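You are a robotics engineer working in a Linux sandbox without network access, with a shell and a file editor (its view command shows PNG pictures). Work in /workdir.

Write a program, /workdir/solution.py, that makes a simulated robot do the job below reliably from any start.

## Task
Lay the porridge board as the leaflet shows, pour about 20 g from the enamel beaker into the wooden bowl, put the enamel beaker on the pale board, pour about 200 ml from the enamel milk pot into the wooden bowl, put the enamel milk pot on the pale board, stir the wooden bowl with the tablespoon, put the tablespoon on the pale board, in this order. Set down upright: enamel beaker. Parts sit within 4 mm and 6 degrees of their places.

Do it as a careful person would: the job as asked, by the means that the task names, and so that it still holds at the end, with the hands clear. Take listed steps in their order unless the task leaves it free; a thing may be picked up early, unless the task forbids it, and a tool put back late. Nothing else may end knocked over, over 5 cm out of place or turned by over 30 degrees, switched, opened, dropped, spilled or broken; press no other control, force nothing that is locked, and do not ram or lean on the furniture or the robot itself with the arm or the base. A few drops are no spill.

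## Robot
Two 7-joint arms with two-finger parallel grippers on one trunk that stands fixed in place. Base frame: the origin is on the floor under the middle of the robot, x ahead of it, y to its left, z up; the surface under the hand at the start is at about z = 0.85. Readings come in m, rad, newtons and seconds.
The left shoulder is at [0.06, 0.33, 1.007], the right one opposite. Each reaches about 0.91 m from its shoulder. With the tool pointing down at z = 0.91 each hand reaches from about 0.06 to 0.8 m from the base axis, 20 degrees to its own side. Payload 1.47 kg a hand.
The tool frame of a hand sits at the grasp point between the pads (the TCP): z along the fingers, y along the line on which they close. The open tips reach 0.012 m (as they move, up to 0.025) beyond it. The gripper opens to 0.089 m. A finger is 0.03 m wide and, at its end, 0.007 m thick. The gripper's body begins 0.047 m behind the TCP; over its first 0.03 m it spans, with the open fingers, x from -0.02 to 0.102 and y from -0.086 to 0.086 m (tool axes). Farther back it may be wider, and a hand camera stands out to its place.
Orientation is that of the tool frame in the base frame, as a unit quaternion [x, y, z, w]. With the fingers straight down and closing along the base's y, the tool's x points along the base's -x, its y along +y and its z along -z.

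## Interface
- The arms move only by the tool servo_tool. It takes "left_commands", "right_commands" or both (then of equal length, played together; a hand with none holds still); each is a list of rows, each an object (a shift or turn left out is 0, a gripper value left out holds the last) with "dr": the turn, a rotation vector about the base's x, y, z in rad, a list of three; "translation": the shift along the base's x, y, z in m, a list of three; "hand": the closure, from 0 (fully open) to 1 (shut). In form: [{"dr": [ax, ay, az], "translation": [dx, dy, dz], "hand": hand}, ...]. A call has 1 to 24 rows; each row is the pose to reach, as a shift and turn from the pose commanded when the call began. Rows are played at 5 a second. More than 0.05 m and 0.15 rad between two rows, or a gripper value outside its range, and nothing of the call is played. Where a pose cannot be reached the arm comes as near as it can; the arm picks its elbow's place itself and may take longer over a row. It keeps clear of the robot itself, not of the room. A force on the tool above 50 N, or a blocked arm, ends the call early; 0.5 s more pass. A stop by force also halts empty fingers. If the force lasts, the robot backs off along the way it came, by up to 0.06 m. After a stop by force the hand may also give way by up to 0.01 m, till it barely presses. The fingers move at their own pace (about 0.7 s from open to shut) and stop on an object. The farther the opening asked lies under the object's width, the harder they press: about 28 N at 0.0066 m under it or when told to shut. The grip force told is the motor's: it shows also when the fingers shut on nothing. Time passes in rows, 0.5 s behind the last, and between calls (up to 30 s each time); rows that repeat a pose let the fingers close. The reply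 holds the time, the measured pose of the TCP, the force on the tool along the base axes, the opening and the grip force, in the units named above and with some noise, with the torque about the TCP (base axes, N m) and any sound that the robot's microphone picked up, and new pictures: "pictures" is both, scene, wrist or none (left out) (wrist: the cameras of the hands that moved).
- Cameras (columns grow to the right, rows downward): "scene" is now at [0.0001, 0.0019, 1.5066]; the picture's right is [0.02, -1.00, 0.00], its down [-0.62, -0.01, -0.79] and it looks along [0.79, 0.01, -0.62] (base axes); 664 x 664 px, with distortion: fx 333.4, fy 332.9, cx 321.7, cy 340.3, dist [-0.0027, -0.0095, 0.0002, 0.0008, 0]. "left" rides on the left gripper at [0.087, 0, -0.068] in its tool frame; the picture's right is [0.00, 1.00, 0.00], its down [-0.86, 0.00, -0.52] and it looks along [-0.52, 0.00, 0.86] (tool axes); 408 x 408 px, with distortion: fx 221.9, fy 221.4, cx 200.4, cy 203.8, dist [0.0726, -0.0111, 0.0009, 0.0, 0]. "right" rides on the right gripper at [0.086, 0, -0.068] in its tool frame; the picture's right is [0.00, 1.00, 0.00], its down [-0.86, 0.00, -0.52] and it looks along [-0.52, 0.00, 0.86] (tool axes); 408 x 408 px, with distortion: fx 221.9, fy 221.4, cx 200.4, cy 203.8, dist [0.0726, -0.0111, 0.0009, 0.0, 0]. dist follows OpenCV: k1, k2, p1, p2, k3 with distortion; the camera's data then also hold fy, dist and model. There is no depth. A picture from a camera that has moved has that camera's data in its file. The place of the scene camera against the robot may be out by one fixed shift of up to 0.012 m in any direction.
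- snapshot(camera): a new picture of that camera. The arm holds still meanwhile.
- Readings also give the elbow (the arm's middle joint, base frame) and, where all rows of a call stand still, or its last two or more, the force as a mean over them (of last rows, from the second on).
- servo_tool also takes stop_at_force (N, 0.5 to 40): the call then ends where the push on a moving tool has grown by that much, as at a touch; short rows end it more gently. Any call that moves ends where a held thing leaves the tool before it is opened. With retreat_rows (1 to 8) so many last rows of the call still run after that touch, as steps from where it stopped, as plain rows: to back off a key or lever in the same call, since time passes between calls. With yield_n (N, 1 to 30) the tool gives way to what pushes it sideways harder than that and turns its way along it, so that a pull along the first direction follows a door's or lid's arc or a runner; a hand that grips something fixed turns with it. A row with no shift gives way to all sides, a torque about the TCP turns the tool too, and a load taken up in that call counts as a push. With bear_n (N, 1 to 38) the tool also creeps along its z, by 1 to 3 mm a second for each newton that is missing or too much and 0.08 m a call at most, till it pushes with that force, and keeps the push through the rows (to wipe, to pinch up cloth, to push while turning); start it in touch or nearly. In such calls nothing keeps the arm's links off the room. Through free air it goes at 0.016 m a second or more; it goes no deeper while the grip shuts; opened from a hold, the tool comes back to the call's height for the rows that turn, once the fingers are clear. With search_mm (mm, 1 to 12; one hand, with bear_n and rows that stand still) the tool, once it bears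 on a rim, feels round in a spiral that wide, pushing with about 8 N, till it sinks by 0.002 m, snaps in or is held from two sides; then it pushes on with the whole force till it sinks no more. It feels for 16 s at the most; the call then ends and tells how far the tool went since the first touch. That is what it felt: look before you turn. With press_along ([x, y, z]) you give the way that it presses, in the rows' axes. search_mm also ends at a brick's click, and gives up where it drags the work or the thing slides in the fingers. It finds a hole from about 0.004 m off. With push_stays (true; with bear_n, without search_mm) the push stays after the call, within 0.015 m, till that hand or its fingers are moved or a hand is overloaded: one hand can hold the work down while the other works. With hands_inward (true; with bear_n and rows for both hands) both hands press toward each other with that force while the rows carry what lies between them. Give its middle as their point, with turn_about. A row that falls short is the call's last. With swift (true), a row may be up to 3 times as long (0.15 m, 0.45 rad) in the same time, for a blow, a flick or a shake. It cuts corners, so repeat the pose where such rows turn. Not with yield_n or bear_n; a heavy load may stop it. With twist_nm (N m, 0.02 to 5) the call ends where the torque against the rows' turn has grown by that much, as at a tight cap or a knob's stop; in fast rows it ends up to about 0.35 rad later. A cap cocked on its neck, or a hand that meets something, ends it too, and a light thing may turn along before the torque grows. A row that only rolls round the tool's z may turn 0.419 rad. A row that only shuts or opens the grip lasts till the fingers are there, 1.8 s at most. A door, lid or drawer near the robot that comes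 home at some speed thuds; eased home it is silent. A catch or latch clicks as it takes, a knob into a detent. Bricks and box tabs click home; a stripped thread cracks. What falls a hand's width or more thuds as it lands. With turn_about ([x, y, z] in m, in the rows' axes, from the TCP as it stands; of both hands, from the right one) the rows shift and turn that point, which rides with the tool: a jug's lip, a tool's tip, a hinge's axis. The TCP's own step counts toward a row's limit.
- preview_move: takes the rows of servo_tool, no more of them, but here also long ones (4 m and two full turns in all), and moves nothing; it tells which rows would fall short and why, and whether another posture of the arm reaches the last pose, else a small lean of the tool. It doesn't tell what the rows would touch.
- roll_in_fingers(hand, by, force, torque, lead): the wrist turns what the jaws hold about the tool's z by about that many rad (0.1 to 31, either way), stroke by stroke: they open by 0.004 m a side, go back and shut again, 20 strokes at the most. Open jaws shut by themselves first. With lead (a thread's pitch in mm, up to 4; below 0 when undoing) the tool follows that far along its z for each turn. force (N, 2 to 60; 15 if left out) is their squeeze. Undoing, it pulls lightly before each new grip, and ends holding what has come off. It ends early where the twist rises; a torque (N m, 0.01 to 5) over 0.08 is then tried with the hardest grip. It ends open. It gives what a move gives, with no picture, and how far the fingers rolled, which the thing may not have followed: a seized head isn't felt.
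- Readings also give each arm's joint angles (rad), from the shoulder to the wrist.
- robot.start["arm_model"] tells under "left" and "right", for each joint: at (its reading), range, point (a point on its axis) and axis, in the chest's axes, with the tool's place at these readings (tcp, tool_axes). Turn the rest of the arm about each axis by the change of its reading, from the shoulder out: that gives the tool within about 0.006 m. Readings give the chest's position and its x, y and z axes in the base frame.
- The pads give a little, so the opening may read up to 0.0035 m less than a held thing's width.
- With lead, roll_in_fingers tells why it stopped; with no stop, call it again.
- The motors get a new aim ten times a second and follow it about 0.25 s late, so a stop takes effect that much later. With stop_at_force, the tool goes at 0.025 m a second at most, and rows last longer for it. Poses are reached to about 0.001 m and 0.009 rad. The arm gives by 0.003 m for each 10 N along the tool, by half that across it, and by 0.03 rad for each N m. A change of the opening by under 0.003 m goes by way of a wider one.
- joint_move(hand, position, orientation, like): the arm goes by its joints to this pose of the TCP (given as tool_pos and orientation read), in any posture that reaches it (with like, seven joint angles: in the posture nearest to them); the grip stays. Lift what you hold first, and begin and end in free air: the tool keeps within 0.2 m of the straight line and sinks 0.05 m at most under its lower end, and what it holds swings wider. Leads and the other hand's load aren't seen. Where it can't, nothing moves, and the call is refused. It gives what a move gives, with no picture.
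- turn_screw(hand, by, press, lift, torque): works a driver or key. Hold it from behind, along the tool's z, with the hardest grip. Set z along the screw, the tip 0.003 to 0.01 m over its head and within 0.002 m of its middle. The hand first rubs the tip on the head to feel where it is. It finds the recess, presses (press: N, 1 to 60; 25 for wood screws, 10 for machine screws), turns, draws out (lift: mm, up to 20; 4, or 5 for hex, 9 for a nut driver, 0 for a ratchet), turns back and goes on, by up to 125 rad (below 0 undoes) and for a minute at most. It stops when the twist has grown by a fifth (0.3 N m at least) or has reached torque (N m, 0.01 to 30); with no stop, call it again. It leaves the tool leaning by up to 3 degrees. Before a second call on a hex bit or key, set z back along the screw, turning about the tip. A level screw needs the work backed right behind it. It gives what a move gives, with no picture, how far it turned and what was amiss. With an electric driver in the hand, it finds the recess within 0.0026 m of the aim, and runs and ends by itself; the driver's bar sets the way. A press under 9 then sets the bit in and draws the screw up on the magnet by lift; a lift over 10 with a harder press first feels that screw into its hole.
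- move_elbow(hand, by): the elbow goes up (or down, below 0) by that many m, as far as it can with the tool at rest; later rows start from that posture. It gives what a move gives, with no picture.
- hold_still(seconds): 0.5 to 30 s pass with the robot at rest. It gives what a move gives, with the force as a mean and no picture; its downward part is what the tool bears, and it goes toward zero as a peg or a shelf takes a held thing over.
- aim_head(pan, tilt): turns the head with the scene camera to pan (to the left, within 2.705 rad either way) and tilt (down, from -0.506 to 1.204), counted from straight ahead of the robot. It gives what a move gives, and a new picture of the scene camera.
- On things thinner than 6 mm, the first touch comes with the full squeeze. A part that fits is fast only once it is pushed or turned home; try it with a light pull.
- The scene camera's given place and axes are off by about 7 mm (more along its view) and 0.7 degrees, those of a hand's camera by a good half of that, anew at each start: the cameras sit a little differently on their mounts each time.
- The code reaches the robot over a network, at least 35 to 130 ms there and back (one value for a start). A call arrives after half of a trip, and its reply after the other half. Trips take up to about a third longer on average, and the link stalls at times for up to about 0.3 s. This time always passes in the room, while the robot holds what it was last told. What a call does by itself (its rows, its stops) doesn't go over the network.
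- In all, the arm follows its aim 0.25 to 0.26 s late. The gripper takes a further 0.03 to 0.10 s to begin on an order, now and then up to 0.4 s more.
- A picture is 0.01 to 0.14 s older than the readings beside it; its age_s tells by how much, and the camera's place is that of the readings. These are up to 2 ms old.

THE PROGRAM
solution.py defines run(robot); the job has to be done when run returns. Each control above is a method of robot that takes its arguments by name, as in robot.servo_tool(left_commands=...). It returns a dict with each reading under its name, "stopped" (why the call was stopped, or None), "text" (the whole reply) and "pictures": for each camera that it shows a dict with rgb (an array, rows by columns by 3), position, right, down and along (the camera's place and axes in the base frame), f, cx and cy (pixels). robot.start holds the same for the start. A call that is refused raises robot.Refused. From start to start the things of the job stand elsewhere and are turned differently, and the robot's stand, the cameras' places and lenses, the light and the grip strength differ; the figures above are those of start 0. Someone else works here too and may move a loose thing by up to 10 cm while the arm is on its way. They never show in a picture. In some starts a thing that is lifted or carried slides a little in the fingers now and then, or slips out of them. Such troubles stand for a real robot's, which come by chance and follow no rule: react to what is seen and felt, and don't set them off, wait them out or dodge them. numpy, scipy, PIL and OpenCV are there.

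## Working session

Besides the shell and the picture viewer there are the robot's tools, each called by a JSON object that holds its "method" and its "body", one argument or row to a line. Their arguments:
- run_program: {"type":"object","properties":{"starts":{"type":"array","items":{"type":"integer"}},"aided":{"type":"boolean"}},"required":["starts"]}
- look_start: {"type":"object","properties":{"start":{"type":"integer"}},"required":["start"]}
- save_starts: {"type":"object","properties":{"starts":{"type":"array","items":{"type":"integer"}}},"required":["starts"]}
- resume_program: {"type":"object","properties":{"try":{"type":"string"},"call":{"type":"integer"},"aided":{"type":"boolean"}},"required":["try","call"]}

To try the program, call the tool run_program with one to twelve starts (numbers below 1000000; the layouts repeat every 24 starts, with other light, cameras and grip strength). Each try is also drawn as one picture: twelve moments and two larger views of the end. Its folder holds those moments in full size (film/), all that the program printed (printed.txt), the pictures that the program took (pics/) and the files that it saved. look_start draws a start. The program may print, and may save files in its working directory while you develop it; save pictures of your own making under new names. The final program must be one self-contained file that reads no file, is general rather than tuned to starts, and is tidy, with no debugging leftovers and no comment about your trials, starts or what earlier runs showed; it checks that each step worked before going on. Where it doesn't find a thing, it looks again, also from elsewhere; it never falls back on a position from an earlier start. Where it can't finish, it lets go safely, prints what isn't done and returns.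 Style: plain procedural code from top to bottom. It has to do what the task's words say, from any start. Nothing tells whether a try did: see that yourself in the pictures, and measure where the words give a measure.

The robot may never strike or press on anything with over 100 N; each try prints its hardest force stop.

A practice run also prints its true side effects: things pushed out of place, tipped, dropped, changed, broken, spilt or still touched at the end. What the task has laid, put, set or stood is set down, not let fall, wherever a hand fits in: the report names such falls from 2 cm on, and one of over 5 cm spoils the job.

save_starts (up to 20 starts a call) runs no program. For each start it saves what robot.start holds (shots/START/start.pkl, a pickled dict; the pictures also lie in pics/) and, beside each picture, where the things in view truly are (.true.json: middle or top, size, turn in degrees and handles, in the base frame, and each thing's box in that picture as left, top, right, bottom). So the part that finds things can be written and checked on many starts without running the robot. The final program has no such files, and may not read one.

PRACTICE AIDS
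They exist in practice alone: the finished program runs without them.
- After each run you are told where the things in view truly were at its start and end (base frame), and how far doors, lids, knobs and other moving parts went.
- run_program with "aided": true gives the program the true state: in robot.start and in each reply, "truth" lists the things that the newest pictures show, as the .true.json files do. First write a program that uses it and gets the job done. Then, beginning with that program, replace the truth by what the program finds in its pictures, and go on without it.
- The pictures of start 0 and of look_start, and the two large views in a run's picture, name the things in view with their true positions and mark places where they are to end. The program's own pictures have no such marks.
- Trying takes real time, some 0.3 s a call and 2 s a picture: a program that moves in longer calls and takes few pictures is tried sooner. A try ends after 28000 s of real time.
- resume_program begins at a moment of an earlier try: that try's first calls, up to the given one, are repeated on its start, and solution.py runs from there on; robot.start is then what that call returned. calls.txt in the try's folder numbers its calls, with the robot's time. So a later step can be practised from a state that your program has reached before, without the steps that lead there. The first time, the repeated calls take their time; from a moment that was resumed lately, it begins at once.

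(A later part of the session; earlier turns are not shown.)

```bash
cd /workdir; cat dev/off.py dev/mock.py; cat /tmp/lg.sh /tmp/v4.py /tmp/mk.sh; grep -n "poured\|heading" runs/016_start{0,10}/printed.txt; python3 /tmp/v4.py 016_start0 | tail -30
```

```text
import sys,time; sys.path.insert(0,'/workdir/dev')
for f in ('p1_head','p2_motion','p3_plan','p4_see','p5_find','p6_look','p7_handle','p8_steps','dbg'):
    try: exec(compile(open(f'/workdir/dev/{f}.py').read(),f+'.py','exec'))
    except FileNotFoundError: pass
from data import *
from sheet import sheet
NAMES=(BOARD,PALE,BOWL,POT,RASPBERRY,HAZELNUT,BEAKER,SPOON)
class R0: start=pickle.load(open('/workdir/shots/0/start.pkl','rb'))
setup(R0)
def reset(): state['errors']={c:np.zeros(6) for c in ('left','right','scene')}; things.clear(); state['surroundings']=[]; state['failed']=[]
reset()
def dev(p):
    r=dict(R0.start)
    for h in HANDS:
        r[h+'_tool_pos']=p['tool'][h][:3,3]; r[h+'_orientation']=Rotation.from_matrix(p['tool'][h][:3,:3]).as_quat(); r[h+'_width']=p['width'][h]; r[h+'_joint angles']=p['joints'][h] if 'joints' in p else np.array([0,-2.,0,0.5,0,0,0])
    state['reading']=r; q=develop(p,p['cam']); q['id']=p.get('id'); q['tag']=p['tag']; return q
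def truth(p): return {t['name']:true_pose(t) for t in p['truth'] if t['name'] in NAMES}
def load(run): return pickle.load(open(f'/workdir/runs/{run}/log.pkl','rb'))[1]
def show(pic,poses,k=2,mask=None):
    im=np.clip(pic['rgb'],0,255).astype(np.uint8)
    if mask is not None: im=np.where(mask[...,None]>0,im,im//2+np.uint8([0,0,90]))
    im=cv2.resize(im,None,fx=k,fy=k,interpolation=cv2.INTER_CUBIC)
    for n,T in poses.items():
        v=lens(pic)@T
        if v[2,3]<0.02: continue
        for s in SHAPES[n]:
            for u,w in (pixels(v,outline(v,s,3)[0])+0.5)*k-0.5: cv2.circle(im,(int(round(u)),int(round(w))),0 if k>2 else 1,(0,255,0),-1)
    return im
def calibrate_true(pics,T):
    poses={n:T[n] for n in (BOARD,PALE) if n in T}
    old=dict(things); things.update(T)
    r=fit(poses,pics,{n:(1e-6,)*6 for n in poses},(.028,.02,.012,.006,.003,.003),sorted({p['camera'] for p in pics}))
    things.clear(); things.update(old); return r[1]
def tones_of(pic):
    logs=np.log(np.maximum(pic['rgb'],0)+8)
    tones = cv2.transform(logs, np.array([[1, -1, 0], [0, 1, -1], [1 / 3, 1 / 3, 1 / 3]]))
    samples = tones[::4, ::4].reshape(-1, 3)
    samples = samples[samples[:, 2] >= min(np.log(60), np.median(samples[:, 2]))]
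    grey = np.zeros(3)
    for spread in (0.12, 0.08, 0.05, 0.05):
        weights = np.exp(-0.5 * ((samples[:, :2] - grey[:2]) ** 2).sum(1) / spread ** 2) + 1e-9
        grey = weights @ samples / weights.sum()
    return tones-grey
_load=load
def load(run):
    P=_load(run)
    for p in P:
        if p['rgb'].ndim<3: p['rgb']=cv2.imdecode(p['rgb'],1)
        for h in HANDS:
            if isinstance(p['tool'][h],tuple):
                a,b=p['tool'][h]; T=np.eye(4); T[:3,3]=a; T[:3,:3]=b if np.ndim(b)==2 else (b.as_matrix() if hasattr(b,'as_matrix') else Rotation.from_quat(b).as_matrix()); p['tool'][h]=T
    return P

def recall(p):
    things.clear(); things.update(p['things']); state.update(errors=dict(p['errors']),held=p['held'],hand=p['hand'],grip=p['grip'],surroundings=p['surroundings']); return dev(p)
# kinematic stand-in: perception replaced by the truth
exec(open('/workdir/dev/off.py').read())
import json,glob
VERB=False; LAST=[]
class Refused(Exception): pass
class Mock:
    Refused=Refused
    def __init__(s,k):
        s.start=pickle.load(open(f'/workdir/shots/{k}/start.pkl','rb')); s.q={h:np.array(s.start[h+'_joint angles']) for h in HANDS}; s.w={h:OPEN for h in HANDS}; s.t=0
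    def reply(s):
        r={'stopped':None,'time':s.t,'text':''}
        for h in HANDS:
            T=chain(h,s.q[h][None])[0][0]; r[h+'_tool_pos']=T[:3,3]; r[h+'_orientation']=Rotation.from_matrix(T[:3,:3]).as_quat(); r[h+'_joint angles']=s.q[h]; r[h+'_width']=s.w[h]; r[h+'_mean force']=np.zeros(3)
        return r
    def servo_tool(s,**k):
        for h in HANDS:
            if h+'_commands' in k:
                T=chain(h,s.q[h][None])[0][0]; P=[]
                for row in k[h+'_commands']:
                    p=turn(row.get('dr',[0,0,0]))@T; p[:3,3]=T[:3,3]+row.get('translation',[0,0,0]); P.append(p)
                    if 'hand' in row: s.w[h]=OPEN*(1-row['hand']) if row['hand']<1 else np.mean(FINGERS[state['held']][1:])
                if k.get('stop_at_force')==4:
                    n=state['held']; z=(T@state['grip'])[:3,3]; P=[shift(0,0,support(n,z[None])[0]-z[2])@T]
                s.q[h]=follow(h,s.q[h],np.array([P]))[0][0,-1]; s.t+=0.2*len(P)+0.5
        return s.reply()
    def joint_move(s,hand,like,**k): s.q[hand]=np.array(like); s.t+=3; return s.reply()
    def preview_move(s,**k): return {}
    def hold_still(s,seconds): s.t+=seconds; return s.reply()
def truth_of(k):
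    d=json.load(open(glob.glob(f'/workdir/shots/{k}/pics/*scene.true.json')[0])); d=d if isinstance(d,list) else d['things']
    T={}
    for t in d:
        if t['name'] in NAMES:
            T[t['name']]=true_pose(t)
            if t['name'] in JARS and t.get('tilt',0)>45:
                T[t['name']]=shift(*t['centre'])@turn(0,0,np.radians(LY[k]))@turn(0,np.pi/2,0)@shift(0,0,-0.026)
    if PALE not in T: T[PALE]=standing(0.722,0.335,TABLE,-np.pi/2)
    return T
LY={5:-90,8:180}
def survey():
    for h in HANDS: rest(h)
    things.clear(); things.update(TRUE); note_surroundings()
def keep_track(): return []
def note_looks(): pass
def still_there(*a): return True
def floor_pattern(): return 0
def landed(a,b): return 1.0
def weigh(h,t):
    return 100-state['flakes'][0][1] if state['held']==BEAKER and 'flakes' in state else 100 if state['held']==BEAKER else 500-203*(t<50)
def take_picture(c): return {'camera':c}
def missing(*a): return False
def find(name,pictures,area=None,guess=None,**k): return things[name]
def check_hold(): things[state['held']]=tool(state['hand'])@state['grip']
def fit(poses,*a,**k): return poses,1
def debug(*a):
    if VERB: print('[%.0f|%.1f]'%(state['reading']['time'],time.time()-T0),*a)
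    if a[0]=='chose' and a[2]: LAST[:]=(f"{a[1][0]}{float(a[3].split()[1]):.1f}/{float(a[3].split()[3])*1000:.0f}",)
    if a[0]=='grasped': OUT.append('G'+LAST[0])
    if a[0]=='lowered': OUT.append('P'+LAST[0])
    if a[0]=='STEP': OUT.append('|')
    if a[0]=='recover' or a[0]=='move ended' and not 0.02<a[3]<0.024: OUT.append(str(a[:4]))
    if a[0]=='in place?' and a[1] not in RECESS: OUT.append('(%.0f,%.0f)'%tuple(1000*a[3][:2]))
def trial(k,change=None):
    global TRUE,OUT
    TRUE=truth_of(k); OUT=[]; t=time.time()
    if change: change(TRUE)
    r=Mock(k); state.pop('flakes',0); state.pop('full pot',0); state['surroundings']=[]; _run(r); print(k,'sim %.0f cpu %.0f'%(r.t,time.time()-t),*OUT,flush=True)
if __name__=='__main__':
    VERB=len(sys.argv)>2
    for k in eval(sys.argv[1]): trial(k)
grep -v "   picture\|chose .* None\|move ended.*as was asked\|rated\|there?.* scene\|^left_\|^right_\|   lean\|lot at\|weighed" /workdir/runs/$1/printed.txt | sed 's/servo_tool stopped in //; s/: the force on the tool changed by as much as was asked.*/ (touch)/; s/ cost / /; s/| err mm//; s/wooden //; s/enamel //; s/porridge //' | cut -c1-${2:-170}
import pickle,sys,cv2,numpy as np
run=sys.argv[1]; P=pickle.load(open(f'/workdir/runs/{run}/log.pkl','rb'))[1]
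if len(sys.argv)==2:
    print([(i,p['tag'].split()[1][:6],p['cam'][0]) for i,p in enumerate(P)]); sys.exit()
idx=eval(sys.argv[2]); n=int(sys.argv[3]) if len(sys.argv)>3 else 4; S=int(sys.argv[4]) if len(sys.argv)>4 else 408
ims=[]
for i in idx:
    im=cv2.imdecode(P[i]['rgb'],1)[...,::-1]
    if P[i]['cam']=='scene': im=im[130:480,130:480]
    im=cv2.resize(np.ascontiguousarray(im),(S,S),interpolation=cv2.INTER_AREA if S<400 else cv2.INTER_CUBIC); cv2.putText(im,f"{i} {P[i]['tag']}",(4,14),0,0.45,(0,255,255),1); ims.append(im)
ims+=[ims[0]*0]*(-len(ims)%n)
cv2.imwrite('/tmp/m0.png',np.vstack([np.hstack(ims[i:i+n]) for i in range(0,len(ims),n)]))
cd /workdir; export OMP_NUM_THREADS=1 OPENBLAS_NUM_THREADS=1; (python3 dev/mock.py "range(0,24,2)" > /tmp/a.txt 2>&1 &  python3 dev/mock.py "range(1,24,2)" > /tmp/b.txt 2>&1; wait); cat /tmp/a.txt /tmp/b.txt | grep -v "Not done"
runs/016_start0/printed.txt:191:[128 229|510] heading 29.999999999999996 119.99999999999999
runs/016_start0/printed.txt:194:[149 267|706] poured 192.66055045871565
runs/016_start10/printed.txt:342:[236 340|692] heading 29.999999999999996 119.99999999999999
runs/016_start10/printed.txt:345:[257 376|852] poured 200.81549439347606
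[(0, 'find_b', 's'), (1, 'look', 'l'), (2, 'look', 'l'), (3, 'look', 'l'), (4, 'look', 'l'), (5, 'look', 'l'), (6, 'look', 'l'), (7, 'look', 'r'), (8, 'look', 'r'), (9, 'look', 'r'), (10, 'look', 'r'), (11, 'look', 'r'), (12, 'look', 'r'), (13, 'keep_t', 's'), (14, 'look', 'l'), (15, 'look', 'l'), (16, 'look', 'l'), (17, 'grasp', 'l'), (18, 'note_l', 'l'), (19, 'check_', 'l'), (20, 'keep_t', 's'), (21, 'check_', 'l'), (22, 'keep_t', 's'), (23, 'check_', 'l'), (24, 'look', 'l'), (25, 'look', 'l'), (26, 'look', 'l'), (27, 'keep_t', 's'), (28, 'look', 'l'), (29, 'look', 'l'), (30, 'look', 'l'), (31, 'grasp', 'l'), (32, 'note_l', 'l'), (33, 'check_', 'l'), (34, 'keep_t', 's'), (35, 'check_', 'l'), (36, 'keep_t', 's'), (37, 'check_', 'l'), (38, 'look', 'l'), (39, 'look', 'l'), (40, 'look', 'l'), (41, 'keep_t', 's'), (42, 'keep_t', 's'), (43, 'look', 'l'), (44, 'look', 'l'), (45, 'look', 'l'), (46, 'grasp', 'l'), (47, 'note_l', 'l'), (48, 'check_', 'l'), (49, 'note_l', 'l'), (50, 'keep_t', 's'), (51, 'check_', 'l'), (52, 'keep_t', 's'), (53, 'look', 'r'), (54, 'snap58', 'r'), (55, 'snap63', 'r'), (56, 'snap68', 'r'), (57, 'snap75', 'r'), (58, 'snap83', 'r'), (59, 'snap83', 'r'), (60, 'snap83', 'r'), (61, 'snap83', 'r'), (62, 'snap45', 'r'), (63, 'snap0', 'r'), (64, 'keep_t', 's'), (65, 'check_', 'l'), (66, 'keep_t', 's'), (67, 'look', 'l'), (68, 'look', 'l'), (69, 'look', 'l'), (70, 'look', 'l'), (71, 'keep_t', 's'), (72, 'look', 'l')]
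```

```bash
cd /workdir; python3 /tmp/v4.py 016_start0 "[53,54,55,56,57,58,59,61,62,63,65,72]" 4 408
```

```text
(no output)
```

View /tmp/m0.png

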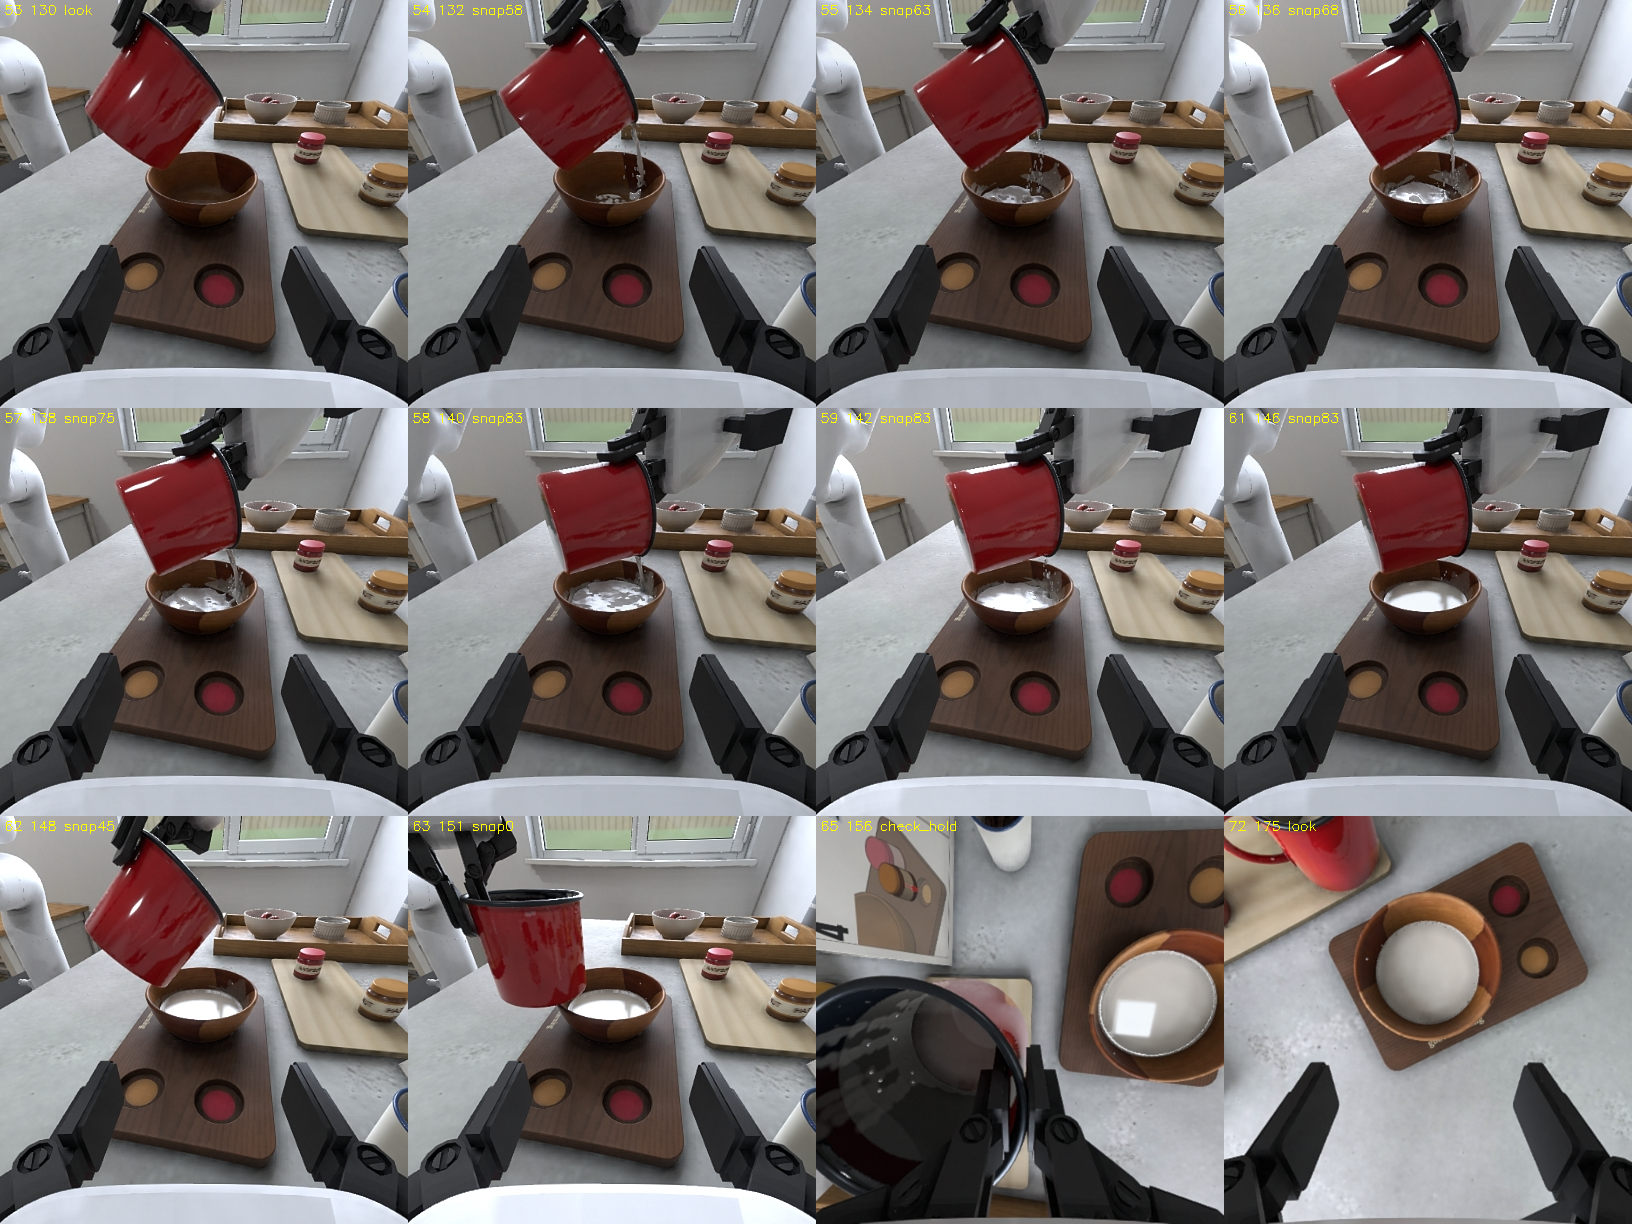

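```bash
cd /workdir; python3 /tmp/v4.py 016_start10 | tr ')' '\n' | grep snap | tr '\n' ' '; grep -n "POT: ((0" /tmp/dev_015/p8_steps.py /tmp/dev_015/*/p8_steps.py 2>/dev/null; /tmp/lg.sh 016_start9 150 | sed -n 55,130p
```

```text
, (99, 'snap58', 'r' , (100, 'snap63', 'r' , (101, 'snap68', 'r' , (102, 'snap75', 'r' , (103, 'snap83', 'r' , (104, 'snap83', 'r' , (105, 'snap83', 'r' , (106, 'snap83', 'r' , (107, 'snap45', 'r' , (108, 'snap0', 'r' /tmp/dev_015/p8_steps.py:103:    POT: ((0, -0.03, 0.175), (45, 0.015, 0.145), (70, 0.025, 0.11), (88, 0.025, 0.085)),
[118 191|381] hold bowl best 1.5 0.0000 0.80 still 0.80
[118 191|381]    width 0.0078  [-2.  -1.7  0. ] yaw -8/-96 tilt 0.2/1
[119 191|386] chose left bowl 0.05 room 0.085 arm 0.167 margin 1.14 jerk 0.07 reach 0.481 own 0.38 of 33
[121 193|390] hold bowl best 1.5 0.0000 0.74 still 0.74
[121 193|390]    width 0.0078  [-1.2 -2.2  0.2] yaw -9/-96 tilt 0.1/1
[124 194|398] hold bowl best 1.5 0.0000 0.78 still 0.78
[124 194|398]    width 0.0078  [-1.7 -2.5  0.3] yaw -8/-96 tilt 0.3/1
[127 198|405]    stopped: row 8 (left hand) (touch)
[127 198|405] lowered bowl -0.0001 [ 0.0006 -0.0005] True
[135 208|427] located bowl  [-0.3  0.4 -0.5] yaw -9/-97 tilt 0.0/0
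[135 208|427] in place? bowl True [-0.0416  0.0003  0.007 ]  [-0.3  0.4 -0.5] yaw -9/-97 tilt 0.0/0 | err mm [ 0.3 -0.7  0. ] yaw -98/-98 tilt 0.0/0
[135 208|427] STEP lay the raspberry jar on the board
[138 211|436] chose left raspberry jar 3.45 room 0.007 arm 0.085 margin 0.85 jerk 0.15 reach 0.577 own 0.21 of 10
[140 216|447]    wall raspberry jar 0 0.0
[140 216|448]    wall raspberry jar 0 0.0
[144 222|468]    there? raspberry jar left 0.59 0.85
[144 222|468] located raspberry jar  [-27.3 -11.4 -15.2] yaw 3/-174 tilt 68.8/0
[153 238|496] located raspberry jar  [-0.4 -0.8 -0. ] yaw 0/-174 tilt 0.0/0
[156 244|512] chose left raspberry jar 3.46 room 0.007 arm 0.083 margin 0.86 jerk 0.15 reach 0.576 own 0.20 of 10
[158 250|520]    wall raspberry jar 0 0.0
[158 250|520]    wall raspberry jar 0 0.0
[162 256|534]    there? raspberry jar left 0.62 0.83
[162 256|534] located raspberry jar  [-26.1  -4.7  -3.4] yaw 14/-174 tilt 61.5/0
[171 271|571] located raspberry jar  [-0.6 -0.5 -0. ] yaw -0/-174 tilt 0.0/0
[174 278|585] chose left raspberry jar 3.42 room 0.008 arm 0.083 margin 0.85 jerk 0.15 reach 0.576 own 0.21 of 10
[176 284|591]    wall raspberry jar 0 0.0
[176 284|591]    wall raspberry jar 0 0.0
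[180 289|599]    there? raspberry jar left 0.58 0.85
[180 289|599] located raspberry jar  [-28.1 -10.5 -13.4] yaw 3/-174 tilt 69.8/0
[189 305|626] located raspberry jar  [-1.1 -1.1 -0. ] yaw -0/-174 tilt 0.0/0
[192 312|637] chose left raspberry jar 3.50 room 0.007 arm 0.083 margin 0.86 jerk 0.15 reach 0.575 own 0.21 of 10
[194 317|641]    wall raspberry jar 0 0.0
[194 317|642]    wall raspberry jar 0 0.0
[198 323|650]    there? raspberry jar left 0.60 0.85
[198 323|650] located raspberry jar  [-32.1  -9.8  -7.5] yaw 2/-174 tilt 75.3/0
[207 340|672] located raspberry jar  [-0.9 -0.7 -0. ] yaw -0/-174 tilt 0.0/0
Stopped: the raspberry jar could not be taken.
[207 340|672] recover the raspberry jar could not be taken
Not done: lay the raspberry jar on the board.
Not done: lay the hazelnut jar on the board.
Not done: check that everything is still in its place.
wall 683.1429960727692 cpu 80.185588024
```

```bash
cd /workdir; sed -n '/STEP lay the raspberry/,$p' runs/016_start9/printed.txt | head -70 | cut -c1-170; python3 /tmp/v4.py 016_start10 "range(99,107)" 4 408; cp /tmp/m0.png /tmp/m1.png; python3 /tmp/v4.py 016_start9 | tr ')' '\n' | sed -n 50,75p | tr '\n' ' '
```

```text
[135 208|427] STEP lay the raspberry jar on the porridge board
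[135 208|427] chose left None cost 1.83 room 0.100 arm 0.230 margin 0.40 jerk 0.12 reach 0.280 own 0.16 of 36
[138 211|435]    picture 55 scene 138 keep_track
[138 211|435]    there? porridge board scene 0.90 0.84
[138 211|435]    there? raspberry jar scene 0.74 0.65
[138 211|436] chose left raspberry jar cost 3.45 room 0.007 arm 0.085 margin 0.85 jerk 0.15 reach 0.577 own 0.21 of 10
[138 211|437] chose left None cost 0.74 room 0.083 arm 0.172 margin 0.81 jerk 0.22 reach 0.458 own 0.21 of 23
[140 216|447]    picture 56 left 140 look
[140 216|447]    lean 12.3 0.99 0.78
[140 216|447]    rated raspberry jar 0.98 [0.7999 0.117  0.8859] 1 12
[140 216|447]    wall raspberry jar 0 0.0
[140 216|448]    lean 12.3 0.99 0.78
[140 216|448]    rated raspberry jar 0.98 [0.7999 0.117  0.8859] 1 12
[140 216|448]    wall raspberry jar 0 0.0
[140 216|448]    rated raspberry jar 0.59 [0.7672 0.108  0.8783] 3 68
[140 216|448]    rated raspberry jar 0.47 [0.749  0.1083 0.8833] -177 88
[140 216|451] chose left None cost 0.93 room 0.053 arm 0.109 margin 1.14 jerk 0.36 reach 0.480 own 0.40 of 15
[142 220|459]    picture 57 left 142 look
[142 220|460] chose left None cost 2.59 room 0.047 arm 0.108 margin 1.08 jerk 0.23 reach 0.436 own 0.40 of 13
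[144 222|468]    picture 58 left 144 look
[144 222|468]    rated raspberry jar 0.58 [0.7687 0.1066 0.8718] 3 69
[144 222|468]    there? raspberry jar left 0.59 0.85
[144 222|468] located raspberry jar | err mm [-27.3 -11.4 -15.2] yaw 3/-174 tilt 68.8/0
[144 222|469] chose left None cost 2.00 room 0.077 arm 0.160 margin 0.57 jerk 0.22 reach 0.459 own 0.22 of 36
[147 228|477]    picture 59 scene 147 keep_track
[147 228|477]    there? porridge board scene 0.90 0.84
[147 228|477]    there? raspberry jar scene 0.47 0.55
[147 228|479] chose left None cost 0.75 room 0.081 arm 0.159 margin 0.76 jerk 0.26 reach 0.431 own 0.20 of 26
[149 232|484]    picture 60 left 149 look
[149 232|484]    rated raspberry jar 0.55 [0.7772 0.1072 0.8697] 9 62
[149 232|485]    lean 14.3 0.95 0.89
[149 232|485]    rated raspberry jar 0.98 [0.7957 0.1189 0.887 ] 0 0
[149 232|485]    rated raspberry jar 0.56 [0.7587 0.1089 0.8805] 9 86
[149 232|485]    rated raspberry jar 0.5 [0.7482 0.1083 0.8819] 180 86
[149 232|487] chose left None cost 0.88 room 0.051 arm 0.109 margin 1.08 jerk 0.35 reach 0.504 own 0.40 of 16
[151 235|492]    picture 61 left 151 look
[151 235|492] chose left None cost 1.79 room 0.025 arm 0.020 margin 0.95 jerk 0.31 reach 0.398 own 0.37 of 15
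[153 238|496]    picture 62 left 153 look
[153 238|496]    lean 1.2 0.75 0.67
[153 238|496]    rated raspberry jar 0.95 [0.7956 0.1172 0.887 ] 0 0
[153 238|496] located raspberry jar | err mm [-0.4 -0.8 -0. ] yaw 0/-174 tilt 0.0/0
[153 238|497] chose left None cost 2.54 room 0.053 arm 0.049 margin 0.78 jerk 0.26 reach 0.410 own 0.24 of 24
[156 244|510]    picture 63 scene 156 keep_track
[156 244|510]    there? porridge board scene 0.90 0.84
[156 244|512] chose left raspberry jar cost 3.46 room 0.007 arm 0.083 margin 0.86 jerk 0.15 reach 0.576 own 0.20 of 10
[156 244|513] chose left None cost 0.74 room 0.083 arm 0.173 margin 0.81 jerk 0.23 reach 0.457 own 0.20 of 23
[158 250|520]    picture 64 left 158 look
[158 250|520]    lean 12.5 0.98 0.78
[158 250|520]    rated raspberry jar 0.98 [0.7999 0.1168 0.8864] 1 13
[158 250|520]    wall raspberry jar 0 0.0
[158 250|520]    lean 12.6 0.98 0.77
[158 250|520]    rated raspberry jar 0.98 [0.7999 0.1167 0.8863] 1 13
[158 250|520]    wall raspberry jar 0 0.0
[158 250|521]    rated raspberry jar 0.56 [0.7679 0.1094 0.8828] 14 63
[158 250|521]    rated raspberry jar 0.49 [0.7517 0.1087 0.8834] 1 96
[158 250|522] chose left None cost 0.88 room 0.056 arm 0.110 margin 1.14 jerk 0.35 reach 0.481 own 0.41 of 15
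[160 253|527]    picture 65 left 160 look
[160 253|528] chose left None cost 2.21 room 0.048 arm 0.092 margin 0.91 jerk 0.24 reach 0.392 own 0.41 of 13
[162 256|534]    picture 66 left 162 look
[162 256|534]    rated raspberry jar 0.56 [0.7699 0.1133 0.8836] 14 61
[162 256|534]    there? raspberry jar left 0.62 0.83
[162 256|534] located raspberry jar | err mm [-26.1  -4.7  -3.4] yaw 14/-174 tilt 61.5/0
[162 256|536] chose left None cost 3.18 room 0.076 arm 0.120 margin 0.93 jerk 0.38 reach 0.413 own 0.17 of 20
[165 261|548]    picture 67 scene 165 keep_track
[165 261|548]    there? porridge board scene 0.90 0.84
[165 261|548]    there? raspberry jar scene 0.57 0.65
[165 261|549] chose left None cost 0.74 room 0.089 arm 0.169 margin 0.78 jerk 0.23 reach 0.434 own 0.20 of 28
[167 265|555]    picture 68 left 167 look
[167 265|556]    rated raspberry jar 0.6 [0.7742 0.1112 0.887 ] 15 38
[167 265|556]    lean 14.0 0.95 0.89
, (49, 'check_', 'l' , (50, 'keep_t', 's' , (51, 'check_', 'l' , (52, 'look', 'l' , (53, 'look', 'l' , (54, 'look', 'l' , (55, 'keep_t', 's' , (56, 'look', 'l' , (57, 'look', 'l' , (58, 'look', 'l' , (59, 'keep_t', 's' , (60, 'look', 'l' , (61, 'look', 'l' , (62, 'look', 'l' , (63, 'keep_t', 's' , (64, 'look', 'l' , (65, 'look', 'l' , (66, 'look', 'l' , (67, 'keep_t', 's' , (68, 'look', 'l' , (69, 'look', 'l' , (70, 'look', 'l' , (71, 'keep_t', 's' , (72, 'look', 'l' , (73, 'look', 'l' , (74, 'look', 'l' 
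```

View /tmp/m1.png

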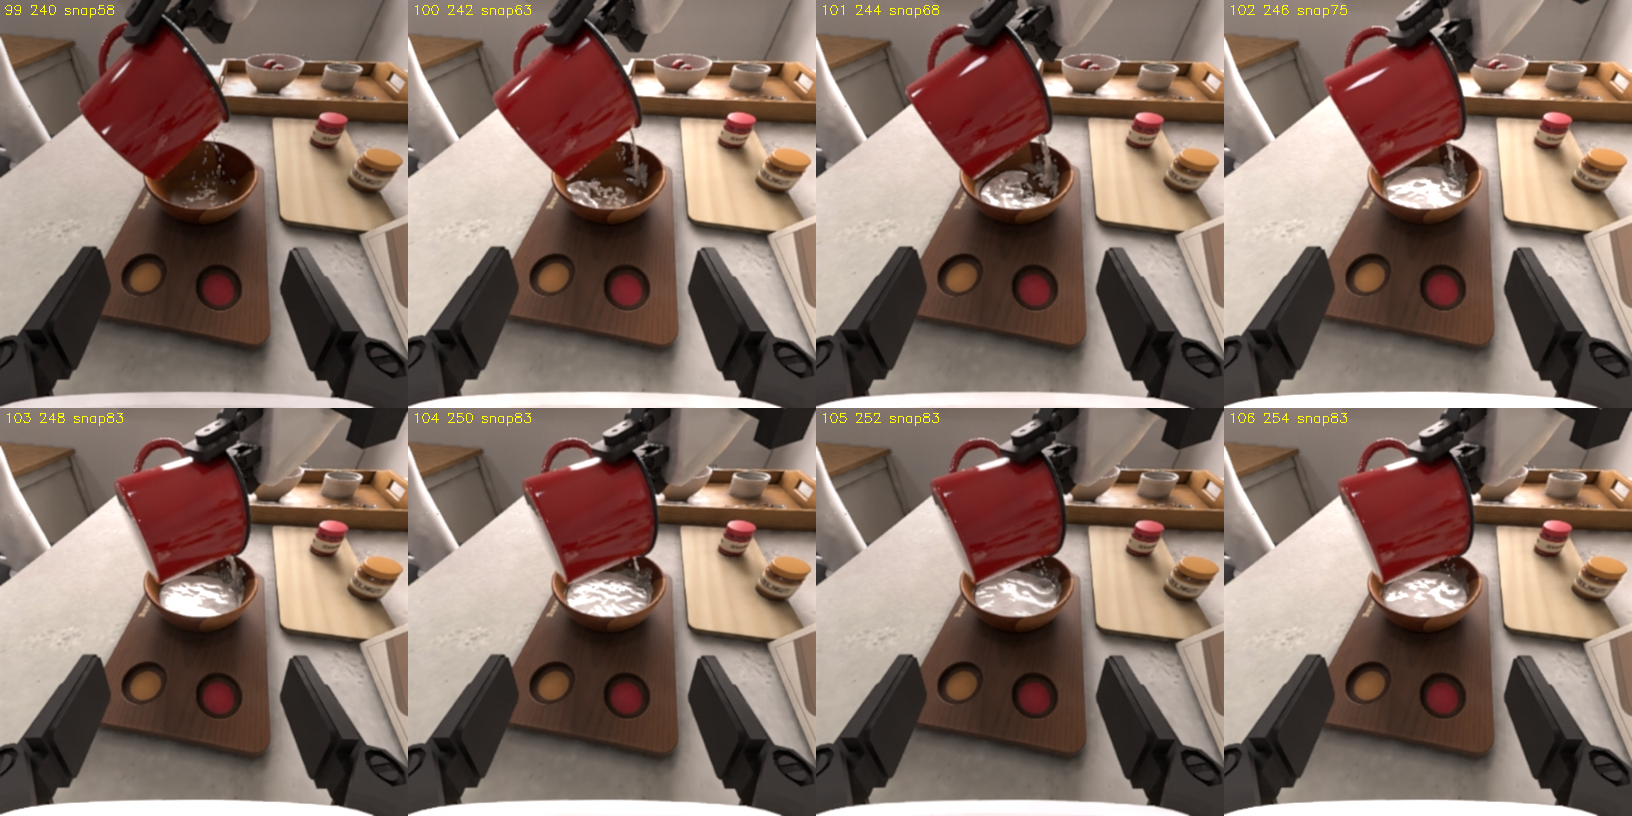

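```bash
cd /workdir; ls runs | tr '\n' ' '; echo; cat /tmp/v2.py; grep -h "in place? wooden" runs/01[0-6]*/printed.txt | cut -c1-200 | sed 's/err mm//g; s/in place? wooden bowl//' | head -60
```

```text
003_start0 004_start0 005_start0 006_start0 007_start0 008_start0 009_start0 010_start0 011_start0 012_start0 013_start1 013_start16 013_start5 013_start8 014_start0 014_start1 014_start23 014_start5 015_start13 015_start16 015_start2 015_start21 015_start5 015_start8 015_start9 016_start0 016_start10 016_start21 016_start3 016_start5 016_start7 016_start9 
exec(open('/workdir/dev/off.py').read())
import sys
OFF={POT:(0.02,0,0.05),SPOON:(0,0,0.0095),BOWL:(0,0,0.0315),BEAKER:(0,0,0.0425),RASPBERRY:(0,0,.026),HAZELNUT:(0,0,.026)}
for run in sys.argv[1:]:
    P=pickle.load(open(f'/workdir/runs/{run}/log.pkl','rb'))[1]; print(run); first=None
    for i,p in enumerate(P):
        n=p['held']
        if not n: first=None; continue
        if first is None: first=p['grip']; print(' ',n)
        t=[t for t in p['truth'] or () if t['name']==n]
        if not t: continue
        t=t[0]; T=p['tool'][p['hand']]; c=moved(np.linalg.inv(T),[t['centre']])[0]
        print('    ',i,p['tag'],'true-first (tool mm)',np.round(1000*(c-moved(first,[OFF[n]])[0]),1),'tilt true %d by first %.1f'%(t['tilt'],np.degrees(tilt_of(T@first))),'width %.4f'%p['width'][p['hand']])
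[95 155|290]  False [-0.0427 -0.0024  0.007 ] |  [-0.7 -0.1 -0.5] yaw -16/-96 tilt 0.0/0 |  [-0.  -0.1  0. ] yaw 14/14 tilt 0.0/0
[130 200|385]  True [-0.042  -0.0014  0.007 ] |  [-0.9  0.5 -0.5] yaw -16/-97 tilt 0.0/0 |  [ 0.4 -0.6  0. ] yaw 15/14 tilt 0.0/0
[295 467|906]  True [-0.0418 -0.0017  0.007 ] |  [-0.1 -0.1 -0.5] yaw -16/-98 tilt 0.0/0 |  [ 0.2 -1.   0. ] yaw 13/13 tilt 0.0/0
[695 2640|5046]  True [-0.0419 -0.0017  0.007 ] |  [-0.2  0.2 -0.5] yaw -16/-98 tilt 0.0/0 |  [ 0.2 -0.7 -0. ] yaw 13/13 tilt 0.0/0
[65 110|234]  True [-0.0384  0.0015  0.007 ] |  [-1.   0.5 -0.5] yaw 0/-75 tilt 0.0/0 |  [-0.2 -0.9  0. ] yaw -90/-90 tilt 0.0/0
[509 1800|3905]  True [-0.0383  0.0014  0.007 ] |  [-0.1  0.6 -0.5] yaw 0/-75 tilt 0.0/0 |  [-0.8 -0.7  0. ] yaw -90/-91 tilt 0.0/0
[65 106|227]  True [-0.0389 -0.0003  0.007 ] |  [-0.6  1.8 -0.5] yaw -3/-92 tilt 0.0/0 |  [0.2 0.9 0. ] yaw -92/-92 tilt 0.0/0
[527 2263|4589]  True [-0.0385 -0.0006  0.007 ] |  [-0.9  1.4 -0.5] yaw -3/-92 tilt 0.0/0 |  [0.2 1.  0. ] yaw -92/-92 tilt 0.0/0
[73 124|251]  False [-0.0437 -0.0034  0.007 ] |  [-1.4  2.5 -0.5] yaw -0/-94 tilt 0.0/0 |  [-0.9  0.8 -0. ] yaw -90/-90 tilt 0.0/0
[116 180|358]  True [-0.0408 -0.0021  0.007 ] |  [-1.1  2.7 -0.5] yaw 0/-95 tilt 0.0/0 |  [-0.9  0.9 -0. ] yaw -90/-90 tilt 0.0/0
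[232 365|733]  True [-0.04   -0.0026  0.007 ] |  [-1.4  3.2 -0.5] yaw 0/-96 tilt 0.0/0 |  [-0.6  1.1 -0. ] yaw -91/-91 tilt 0.0/0
[65 113|233]  True [-0.0424 -0.0009  0.007 ] |  [-0.3  0.7 -0.5] yaw 3/-89 tilt 0.0/0 |  [-0.4 -1.6 -0. ] yaw -87/-87 tilt 0.0/0
[65 120|247]  True [-0.0377 -0.0001  0.007 ] |  [-0.5  0.2 -0.5] yaw 1/14 tilt 0.0/0 |  [-0.6 -0.4  0. ] yaw -89/-89 tilt 0.0/0
[542 1875|3924]  True [-0.0375 -0.0002  0.007 ] |  [-0.7 -0.2 -0.5] yaw 1/14 tilt 0.0/0 |  [-0.6 -0.6  0. ] yaw -89/-89 tilt 0.0/0
[65 123|249]  True [-0.0414 -0.0001  0.007 ] |  [ 3.   6.3 -0.5] yaw -8/-96 tilt 0.0/0 |  [2.4 1.3 0. ] yaw -98/-98 tilt 0.0/0
[217 350|717]  True [-0.0412 -0.0008  0.007 ] |  [ 1.7  6.3 -0.5] yaw -8/-96 tilt 0.0/0 |  [1.2 1.4 0. ] yaw -99/-99 tilt 0.0/0
[263 428|886]  False [-0.0454 -0.0003  0.007 ] |  [ 2.2  6.8 -0.5] yaw -8/-96 tilt 0.0/0 |  [ 0.5 -2.1  0. ] yaw -99/-99 tilt 0.0/0
[305 486|997]  False [-0.0441 -0.0004  0.007 ] |  [ 1.7  6.3 -0.5] yaw -9/-93 tilt 0.0/0 |  [ 1.9 -1.5  0. ] yaw -98/-99 tilt 0.0/0
[340 530|1083]  False [-0.0501 -0.0006  0.016 ] |  [1.8 8.4 8.5] yaw -9/-92 tilt 0.0/0 |  [ 2.3 -0.3  0. ] yaw -98/-99 tilt 0.0/0
[382 588|1180]  False [-0.0377  0.0026  0.007 ] |  [ 4.6  3.8 -0.5] yaw -8/-90 tilt 0.0/1 |  [2.8 2.  0. ] yaw -100/-99 tilt 0.0/0
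[417 633|1259]  False [-0.0438 -0.0008  0.007 ] |  [ 1.9  6.4 -0.5] yaw -10/-91 tilt 0.0/0 |  [2.4 2.  0. ] yaw -100/-99 tilt 0.0/0
[452 678|1345]  False [-0.0476 -0.0047  0.016 ] |  [-3.   7.4  8.5] yaw -9/-91 tilt 0.0/1 |  [2.9 1.6 0. ] yaw -99/-99 tilt 0.0/0
[487 721|1424]  False [-0.0438 -0.0012  0.007 ] |  [ 0.6  6.1 -0.5] yaw -9/-89 tilt 0.0/0 |  [2.8 1.6 0. ] yaw -99/-99 tilt 0.0/0
[65 121|257]  False [-0.0435 -0.0013  0.007 ] |  [ 0.8  1.  -0.5] yaw -1/-89 tilt 0.0/0 |  [ 0.7 -0.5 -0. ] yaw -90/-90 tilt 0.0/0
[100 167|342]  True [-0.0421 -0.0013  0.007 ] |  [ 0.8  0.6 -0.5] yaw -0/-89 tilt 0.0/0 |  [ 0.9 -0.5 -0. ] yaw -90/-90 tilt 0.0/0
[170 299|772]  True [-0.0421 -0.0012  0.007 ] |  [ 0.8  0.3 -0.5] yaw -0/-89 tilt 0.0/0 |  [ 0.7 -0.8 -0. ] yaw -90/-90 tilt 0.0/0
[65 115|232]  False [-0.0443 -0.0011  0.007 ] |  [-0.9  0.5 -0.5] yaw 0/-80 tilt 0.0/0 |  [-0.8 -0.8 -0. ] yaw -90/-90 tilt 0.0/0
[103 159|322]  False [-0.0441 -0.0036  0.007 ] |  [-1.5  0.6 -0.5] yaw -0/-82 tilt 0.0/1 |  [-0.8 -0.5 -0. ] yaw -90/-90 tilt 0.0/0
[138 201|434]  False [-0.0432 -0.0002  0.007 ] |  [-1.   0.4 -0.5] yaw -0/-85 tilt 0.0/0 |  [-0.7 -0.8 -0. ] yaw -90/-90 tilt 0.0/0
[173 244|531]  False [-0.0434 -0.0014  0.007 ] |  [-1.2  0.6 -0.5] yaw 0/-86 tilt 0.0/0 |  [-0.6 -0.8 -0. ] yaw -90/-90 tilt 0.0/0
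[208 284|602]  True [-0.0426 -0.0013  0.007 ] |  [-1.4  1.4 -0.5] yaw -0/-88 tilt 0.0/0 |  [-0.9 -1.2 -0. ] yaw -90/-90 tilt 0.0/0
[278 405|955]  True [-0.0426 -0.0015  0.007 ] |  [-1.4  1.3 -0.5] yaw -0/-88 tilt 0.0/0 |  [-0.7 -1.2 -0. ] yaw -90/-90 tilt 0.0/0
[65 122|265]  False [-0.0441 -0.0029  0.007 ] |  [-0.9  2.2 -0.5] yaw 0/-94 tilt 0.0/0 |  [-0.9  1.1 -0. ] yaw -90/-90 tilt 0.0/0
[100 163|350]  False [-0.0441  0.0004  0.007 ] |  [-1.5  2.5 -0.5] yaw 0/-95 tilt 0.0/0 |  [-0.8  1.4 -0. ] yaw -90/-90 tilt 0.0/0
[135 204|463]  False [-0.0455  0.0006  0.007 ] |  [-1.3  2.4 -0.5] yaw -0/-96 tilt 0.0/0 |  [-0.8  0.9 -0. ] yaw -90/-90 tilt 0.0/0
[170 244|569]  True [-0.0408  0.      0.007 ] |  [-1.3  2.4 -0.5] yaw 0/-94 tilt 0.0/0 |  [-1.1  0.7 -0. ] yaw -90/-90 tilt 0.0/0
[246 343|737]  True [-0.0407  0.0002  0.007 ] |  [-1.3  2.4 -0.5] yaw 0/-94 tilt 0.0/0 |  [-1.4  0.6 -0. ] yaw -90/-90 tilt 0.0/0
[65 121|243]  True [-0.0412 -0.0016  0.007 ] |  [-1.   1.  -0.5] yaw 3/-89 tilt 0.0/0 |  [-0.4 -1.1 -0. ] yaw -87/-87 tilt 0.0/0
[212 360|696]  True [-0.041 -0.002  0.007] |  [-1.1  0.7 -0.5] yaw 3/-89 tilt 0.0/0 |  [ 0.  -1.2 -0. ] yaw -87/-87 tilt 0.0/0
[72 134|273]  True [-0.0389 -0.0024  0.007 ] |  [-1.5  0.7 -0.5] yaw -18/-113 tilt 0.0/0 |  [-0.1 -0.7 -0. ] yaw -168/-168 tilt 0.0/0
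[65 120|246]  False [-0.0432  0.0001  0.007 ] |  [-0.5  0.3 -0.5] yaw -8/-95 tilt 0.0/0 |  [ 0.1 -1.4  0. ] yaw -98/-98 tilt 0.0/0
[100 165|322]  False [-0.042  -0.0022  0.007 ] |  [-0.6  0.2 -0.5] yaw -8/-95 tilt 0.0/0 |  [ 0.5 -0.7  0. ] yaw -98/-98 tilt 0.0/0
[135 208|427]  True [-0.0416  0.0003  0.007 ] |  [-0.3  0.4 -0.5] yaw -9/-97 tilt 0.0/0 |  [ 0.3 -0.7  0. ] yaw -98/-98 tilt 0.0/0
```

```bash
cd /workdir; grep -H "rated .* jar" runs/0{09,10,11,12,13,14,15,16}*/printed.txt | awk '{t=$NF; if (t>40) print}' | sed 's/runs.//; s/.printed.txt//' | awk '{for(i=1;i<=NF;i++) if($i=="jar") s=$(i+1); if (s>0.52) print}' | cut -c1-130 | head -70
```

```text
014_start1:[32 49|107]    rated raspberry jar 0.54 [0.7264 0.3042 0.8861] 43 85
014_start5:[32 53|116]    rated raspberry jar 0.62 [ 0.6922 -0.0191  0.8741] 113 91
014_start5:[32 53|117]    rated raspberry jar 0.55 [ 0.6925 -0.0197  0.8739] -94 91
014_start5:[32 53|135]    rated raspberry jar 0.61 [ 0.6922 -0.0191  0.874 ] 94 91
014_start5:[32 53|135]    rated raspberry jar 0.61 [ 0.6922 -0.0191  0.8742] 96 91
014_start5:[32 53|136]    rated raspberry jar 0.61 [ 0.6922 -0.019   0.8742] 93 91
014_start5:[135 238|567]    rated raspberry jar 0.6 [ 0.6907 -0.017   0.8703] 94 102
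014_start5:[135 238|567]    rated raspberry jar 0.55 [ 0.6916 -0.0241  0.8746] -91 106
014_start5:[135 238|568]    rated raspberry jar 0.63 [ 0.6887 -0.0174  0.8796] -88 76
014_start5:[143 250|590]    rated raspberry jar 0.53 [ 0.6895 -0.0237  0.8781] -89 101
014_start5:[148 260|607]    rated raspberry jar 0.64 [ 0.695  -0.0191  0.8704] 101 90
014_start5:[148 260|607]    rated raspberry jar 0.62 [ 0.7004 -0.0147  0.8772] 111 92
014_start5:[148 260|607]    rated raspberry jar 0.53 [ 0.6928 -0.0197  0.8728] -157 90
014_start5:[150 265|616]    rated raspberry jar 0.61 [ 0.6919 -0.02    0.8687] 95 93
014_start5:[150 265|616]    rated raspberry jar 0.6 [ 0.6925 -0.0234  0.8724] -90 77
014_start5:[154 277|637]    rated raspberry jar 0.64 [ 0.6908 -0.0171  0.8752] 89 100
015_start13:[62 97|191]    rated hazelnut jar 0.57 [0.7278 0.0519 0.8706] 179 53
015_start13:[247 396|767]    rated hazelnut jar 0.58 [0.5639 0.0543 0.887 ] 59 68
015_start16:[32 48|115]    rated hazelnut jar 0.66 [0.6681 0.3244 0.8858] 58 42
015_start2:[32 46|96]    rated raspberry jar 0.55 [ 0.7237 -0.0084  0.8758] -173 78
015_start2:[32 46|105]    rated hazelnut jar 0.53 [0.7627 0.1799 0.8837] 0 46
015_start21:[32 51|109]    rated raspberry jar 0.55 [0.6629 0.4319 0.8843] 27 72
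015_start5:[32 50|105]    rated raspberry jar 0.89 [ 0.6914 -0.0202  0.8748] 95 91
015_start5:[32 50|106]    rated raspberry jar 0.61 [ 0.6892 -0.0197  0.8765] -98 100
015_start5:[32 50|107]    rated raspberry jar 0.89 [ 0.6914 -0.0202  0.8748] 98 91
015_start5:[32 50|111]    rated hazelnut jar 0.54 [0.7114 0.1101 0.8832] 0 44
015_start5:[70 122|247]    rated raspberry jar 0.93 [ 0.6915 -0.0197  0.8709] 96 92
015_start5:[74 127|256]    rated raspberry jar 0.92 [ 0.6911 -0.02    0.8739] 97 91
015_start5:[104 172|342]    rated raspberry jar 0.55 [ 0.519  -0.176   0.8766] -180 101
015_start5:[114 191|376]    rated raspberry jar 0.57 [ 0.5319 -0.0806  0.879 ] -1 75
015_start5:[127 210|420]    rated raspberry jar 0.54 [ 0.535  -0.1897  0.8801] -150 97
015_start8:[32 48|104]    rated hazelnut jar 0.65 [0.6004 0.3263 0.8748] -100 90
015_start8:[32 48|121]    rated hazelnut jar 0.66 [0.6004 0.3263 0.8749] -123 90
015_start8:[32 48|122]    rated hazelnut jar 0.66 [0.6003 0.3262 0.8748] -177 90
015_start8:[32 48|123]    rated hazelnut jar 0.66 [0.6004 0.3263 0.8748] -114 90
015_start8:[107 191|381]    rated hazelnut jar 0.72 [0.6025 0.326  0.8692] 3 93
015_start8:[111 196|392]    rated hazelnut jar 0.72 [0.601  0.3258 0.8732] -63 90
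015_start8:[116 209|412]    rated hazelnut jar 0.73 [0.6023 0.3263 0.8683] 1 92
015_start8:[120 214|421]    rated hazelnut jar 0.75 [0.6013 0.3259 0.8741] -5 91
015_start9:[32 52|111]    rated raspberry jar 0.54 [0.7645 0.1163 0.8895] 0 73
016_start0:[32 54|110]    rated raspberry jar 0.53 [0.6788 0.2836 0.8854] 30 78
016_start10:[32 52|115]    rated raspberry jar 0.58 [0.7318 0.3227 0.8855] 60 65
016_start10:[32 52|117]    rated raspberry jar 0.6 [0.7147 0.3294 0.8878] 30 48
016_start21:[32 56|126]    rated raspberry jar 0.6 [0.676  0.4389 0.885 ] 29 54
016_start21:[32 56|128]    rated raspberry jar 0.54 [0.6799 0.4153 0.8884] 58 85
016_start5:[32 52|128]    rated raspberry jar 0.89 [ 0.6917 -0.0197  0.8742] 103 91
016_start5:[32 52|130]    rated raspberry jar 0.89 [ 0.6917 -0.0197  0.8742] 99 91
016_start5:[70 131|259]    rated raspberry jar 0.93 [ 0.6928 -0.0198  0.8713] 114 90
016_start5:[74 135|266]    rated raspberry jar 0.89 [ 0.6893 -0.0189  0.8762] 98 93
016_start5:[78 143|278]    rated raspberry jar 0.89 [ 0.6923 -0.02    0.8727] 100 93
016_start5:[82 149|287]    rated raspberry jar 0.89 [ 0.6919 -0.02    0.8711] 111 91
016_start5:[87 160|312]    rated raspberry jar 0.9 [ 0.6922 -0.0215  0.8713] 136 90
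016_start5:[91 165|321]    rated raspberry jar 0.92 [ 0.6916 -0.0211  0.8713] 152 90
016_start5:[96 177|346]    rated raspberry jar 0.86 [ 0.6932 -0.0214  0.8703] 165 90
016_start5:[100 183|361]    rated raspberry jar 0.91 [ 0.6913 -0.0205  0.8733] 138 90
016_start5:[105 195|381]    rated raspberry jar 0.93 [ 0.6926 -0.0201  0.8712] 176 90
016_start5:[109 199|392]    rated raspberry jar 0.91 [ 0.6895 -0.0196  0.8754] 106 92
016_start5:[113 207|410]    rated raspberry jar 0.89 [ 0.6925 -0.0196  0.8716] 101 93
016_start5:[117 213|432]    rated raspberry jar 0.91 [ 0.6912 -0.0203  0.873 ] 109 91
016_start7:[32 58|125]    rated hazelnut jar 0.56 [0.7564 0.3648 0.8894] -145 85
016_start7:[32 58|128]    rated hazelnut jar 0.59 [0.7054 0.3372 0.8879] 36 41
016_start9:[32 53|109]    rated raspberry jar 0.55 [0.7749 0.1183 0.8809] 0 78
016_start9:[32 53|118]    rated hazelnut jar 0.53 [0.7347 0.1131 0.8869] 139 54
016_start9:[140 216|448]    rated raspberry jar 0.59 [0.7672 0.108  0.8783] 3 68
016_start9:[144 222|468]    rated raspberry jar 0.58 [0.7687 0.1066 0.8718] 3 69
016_start9:[149 232|484]    rated raspberry jar 0.55 [0.7772 0.1072 0.8697] 9 62
016_start9:[149 232|485]    rated raspberry jar 0.56 [0.7587 0.1089 0.8805] 9 86
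016_start9:[158 250|521]    rated raspberry jar 0.56 [0.7679 0.1094 0.8828] 14 63
016_start9:[162 256|534]    rated raspberry jar 0.56 [0.7699 0.1133 0.8836] 14 61
016_start9:[167 265|556]    rated raspberry jar 0.58 [0.7708 0.1106 0.8855] 5 69
```

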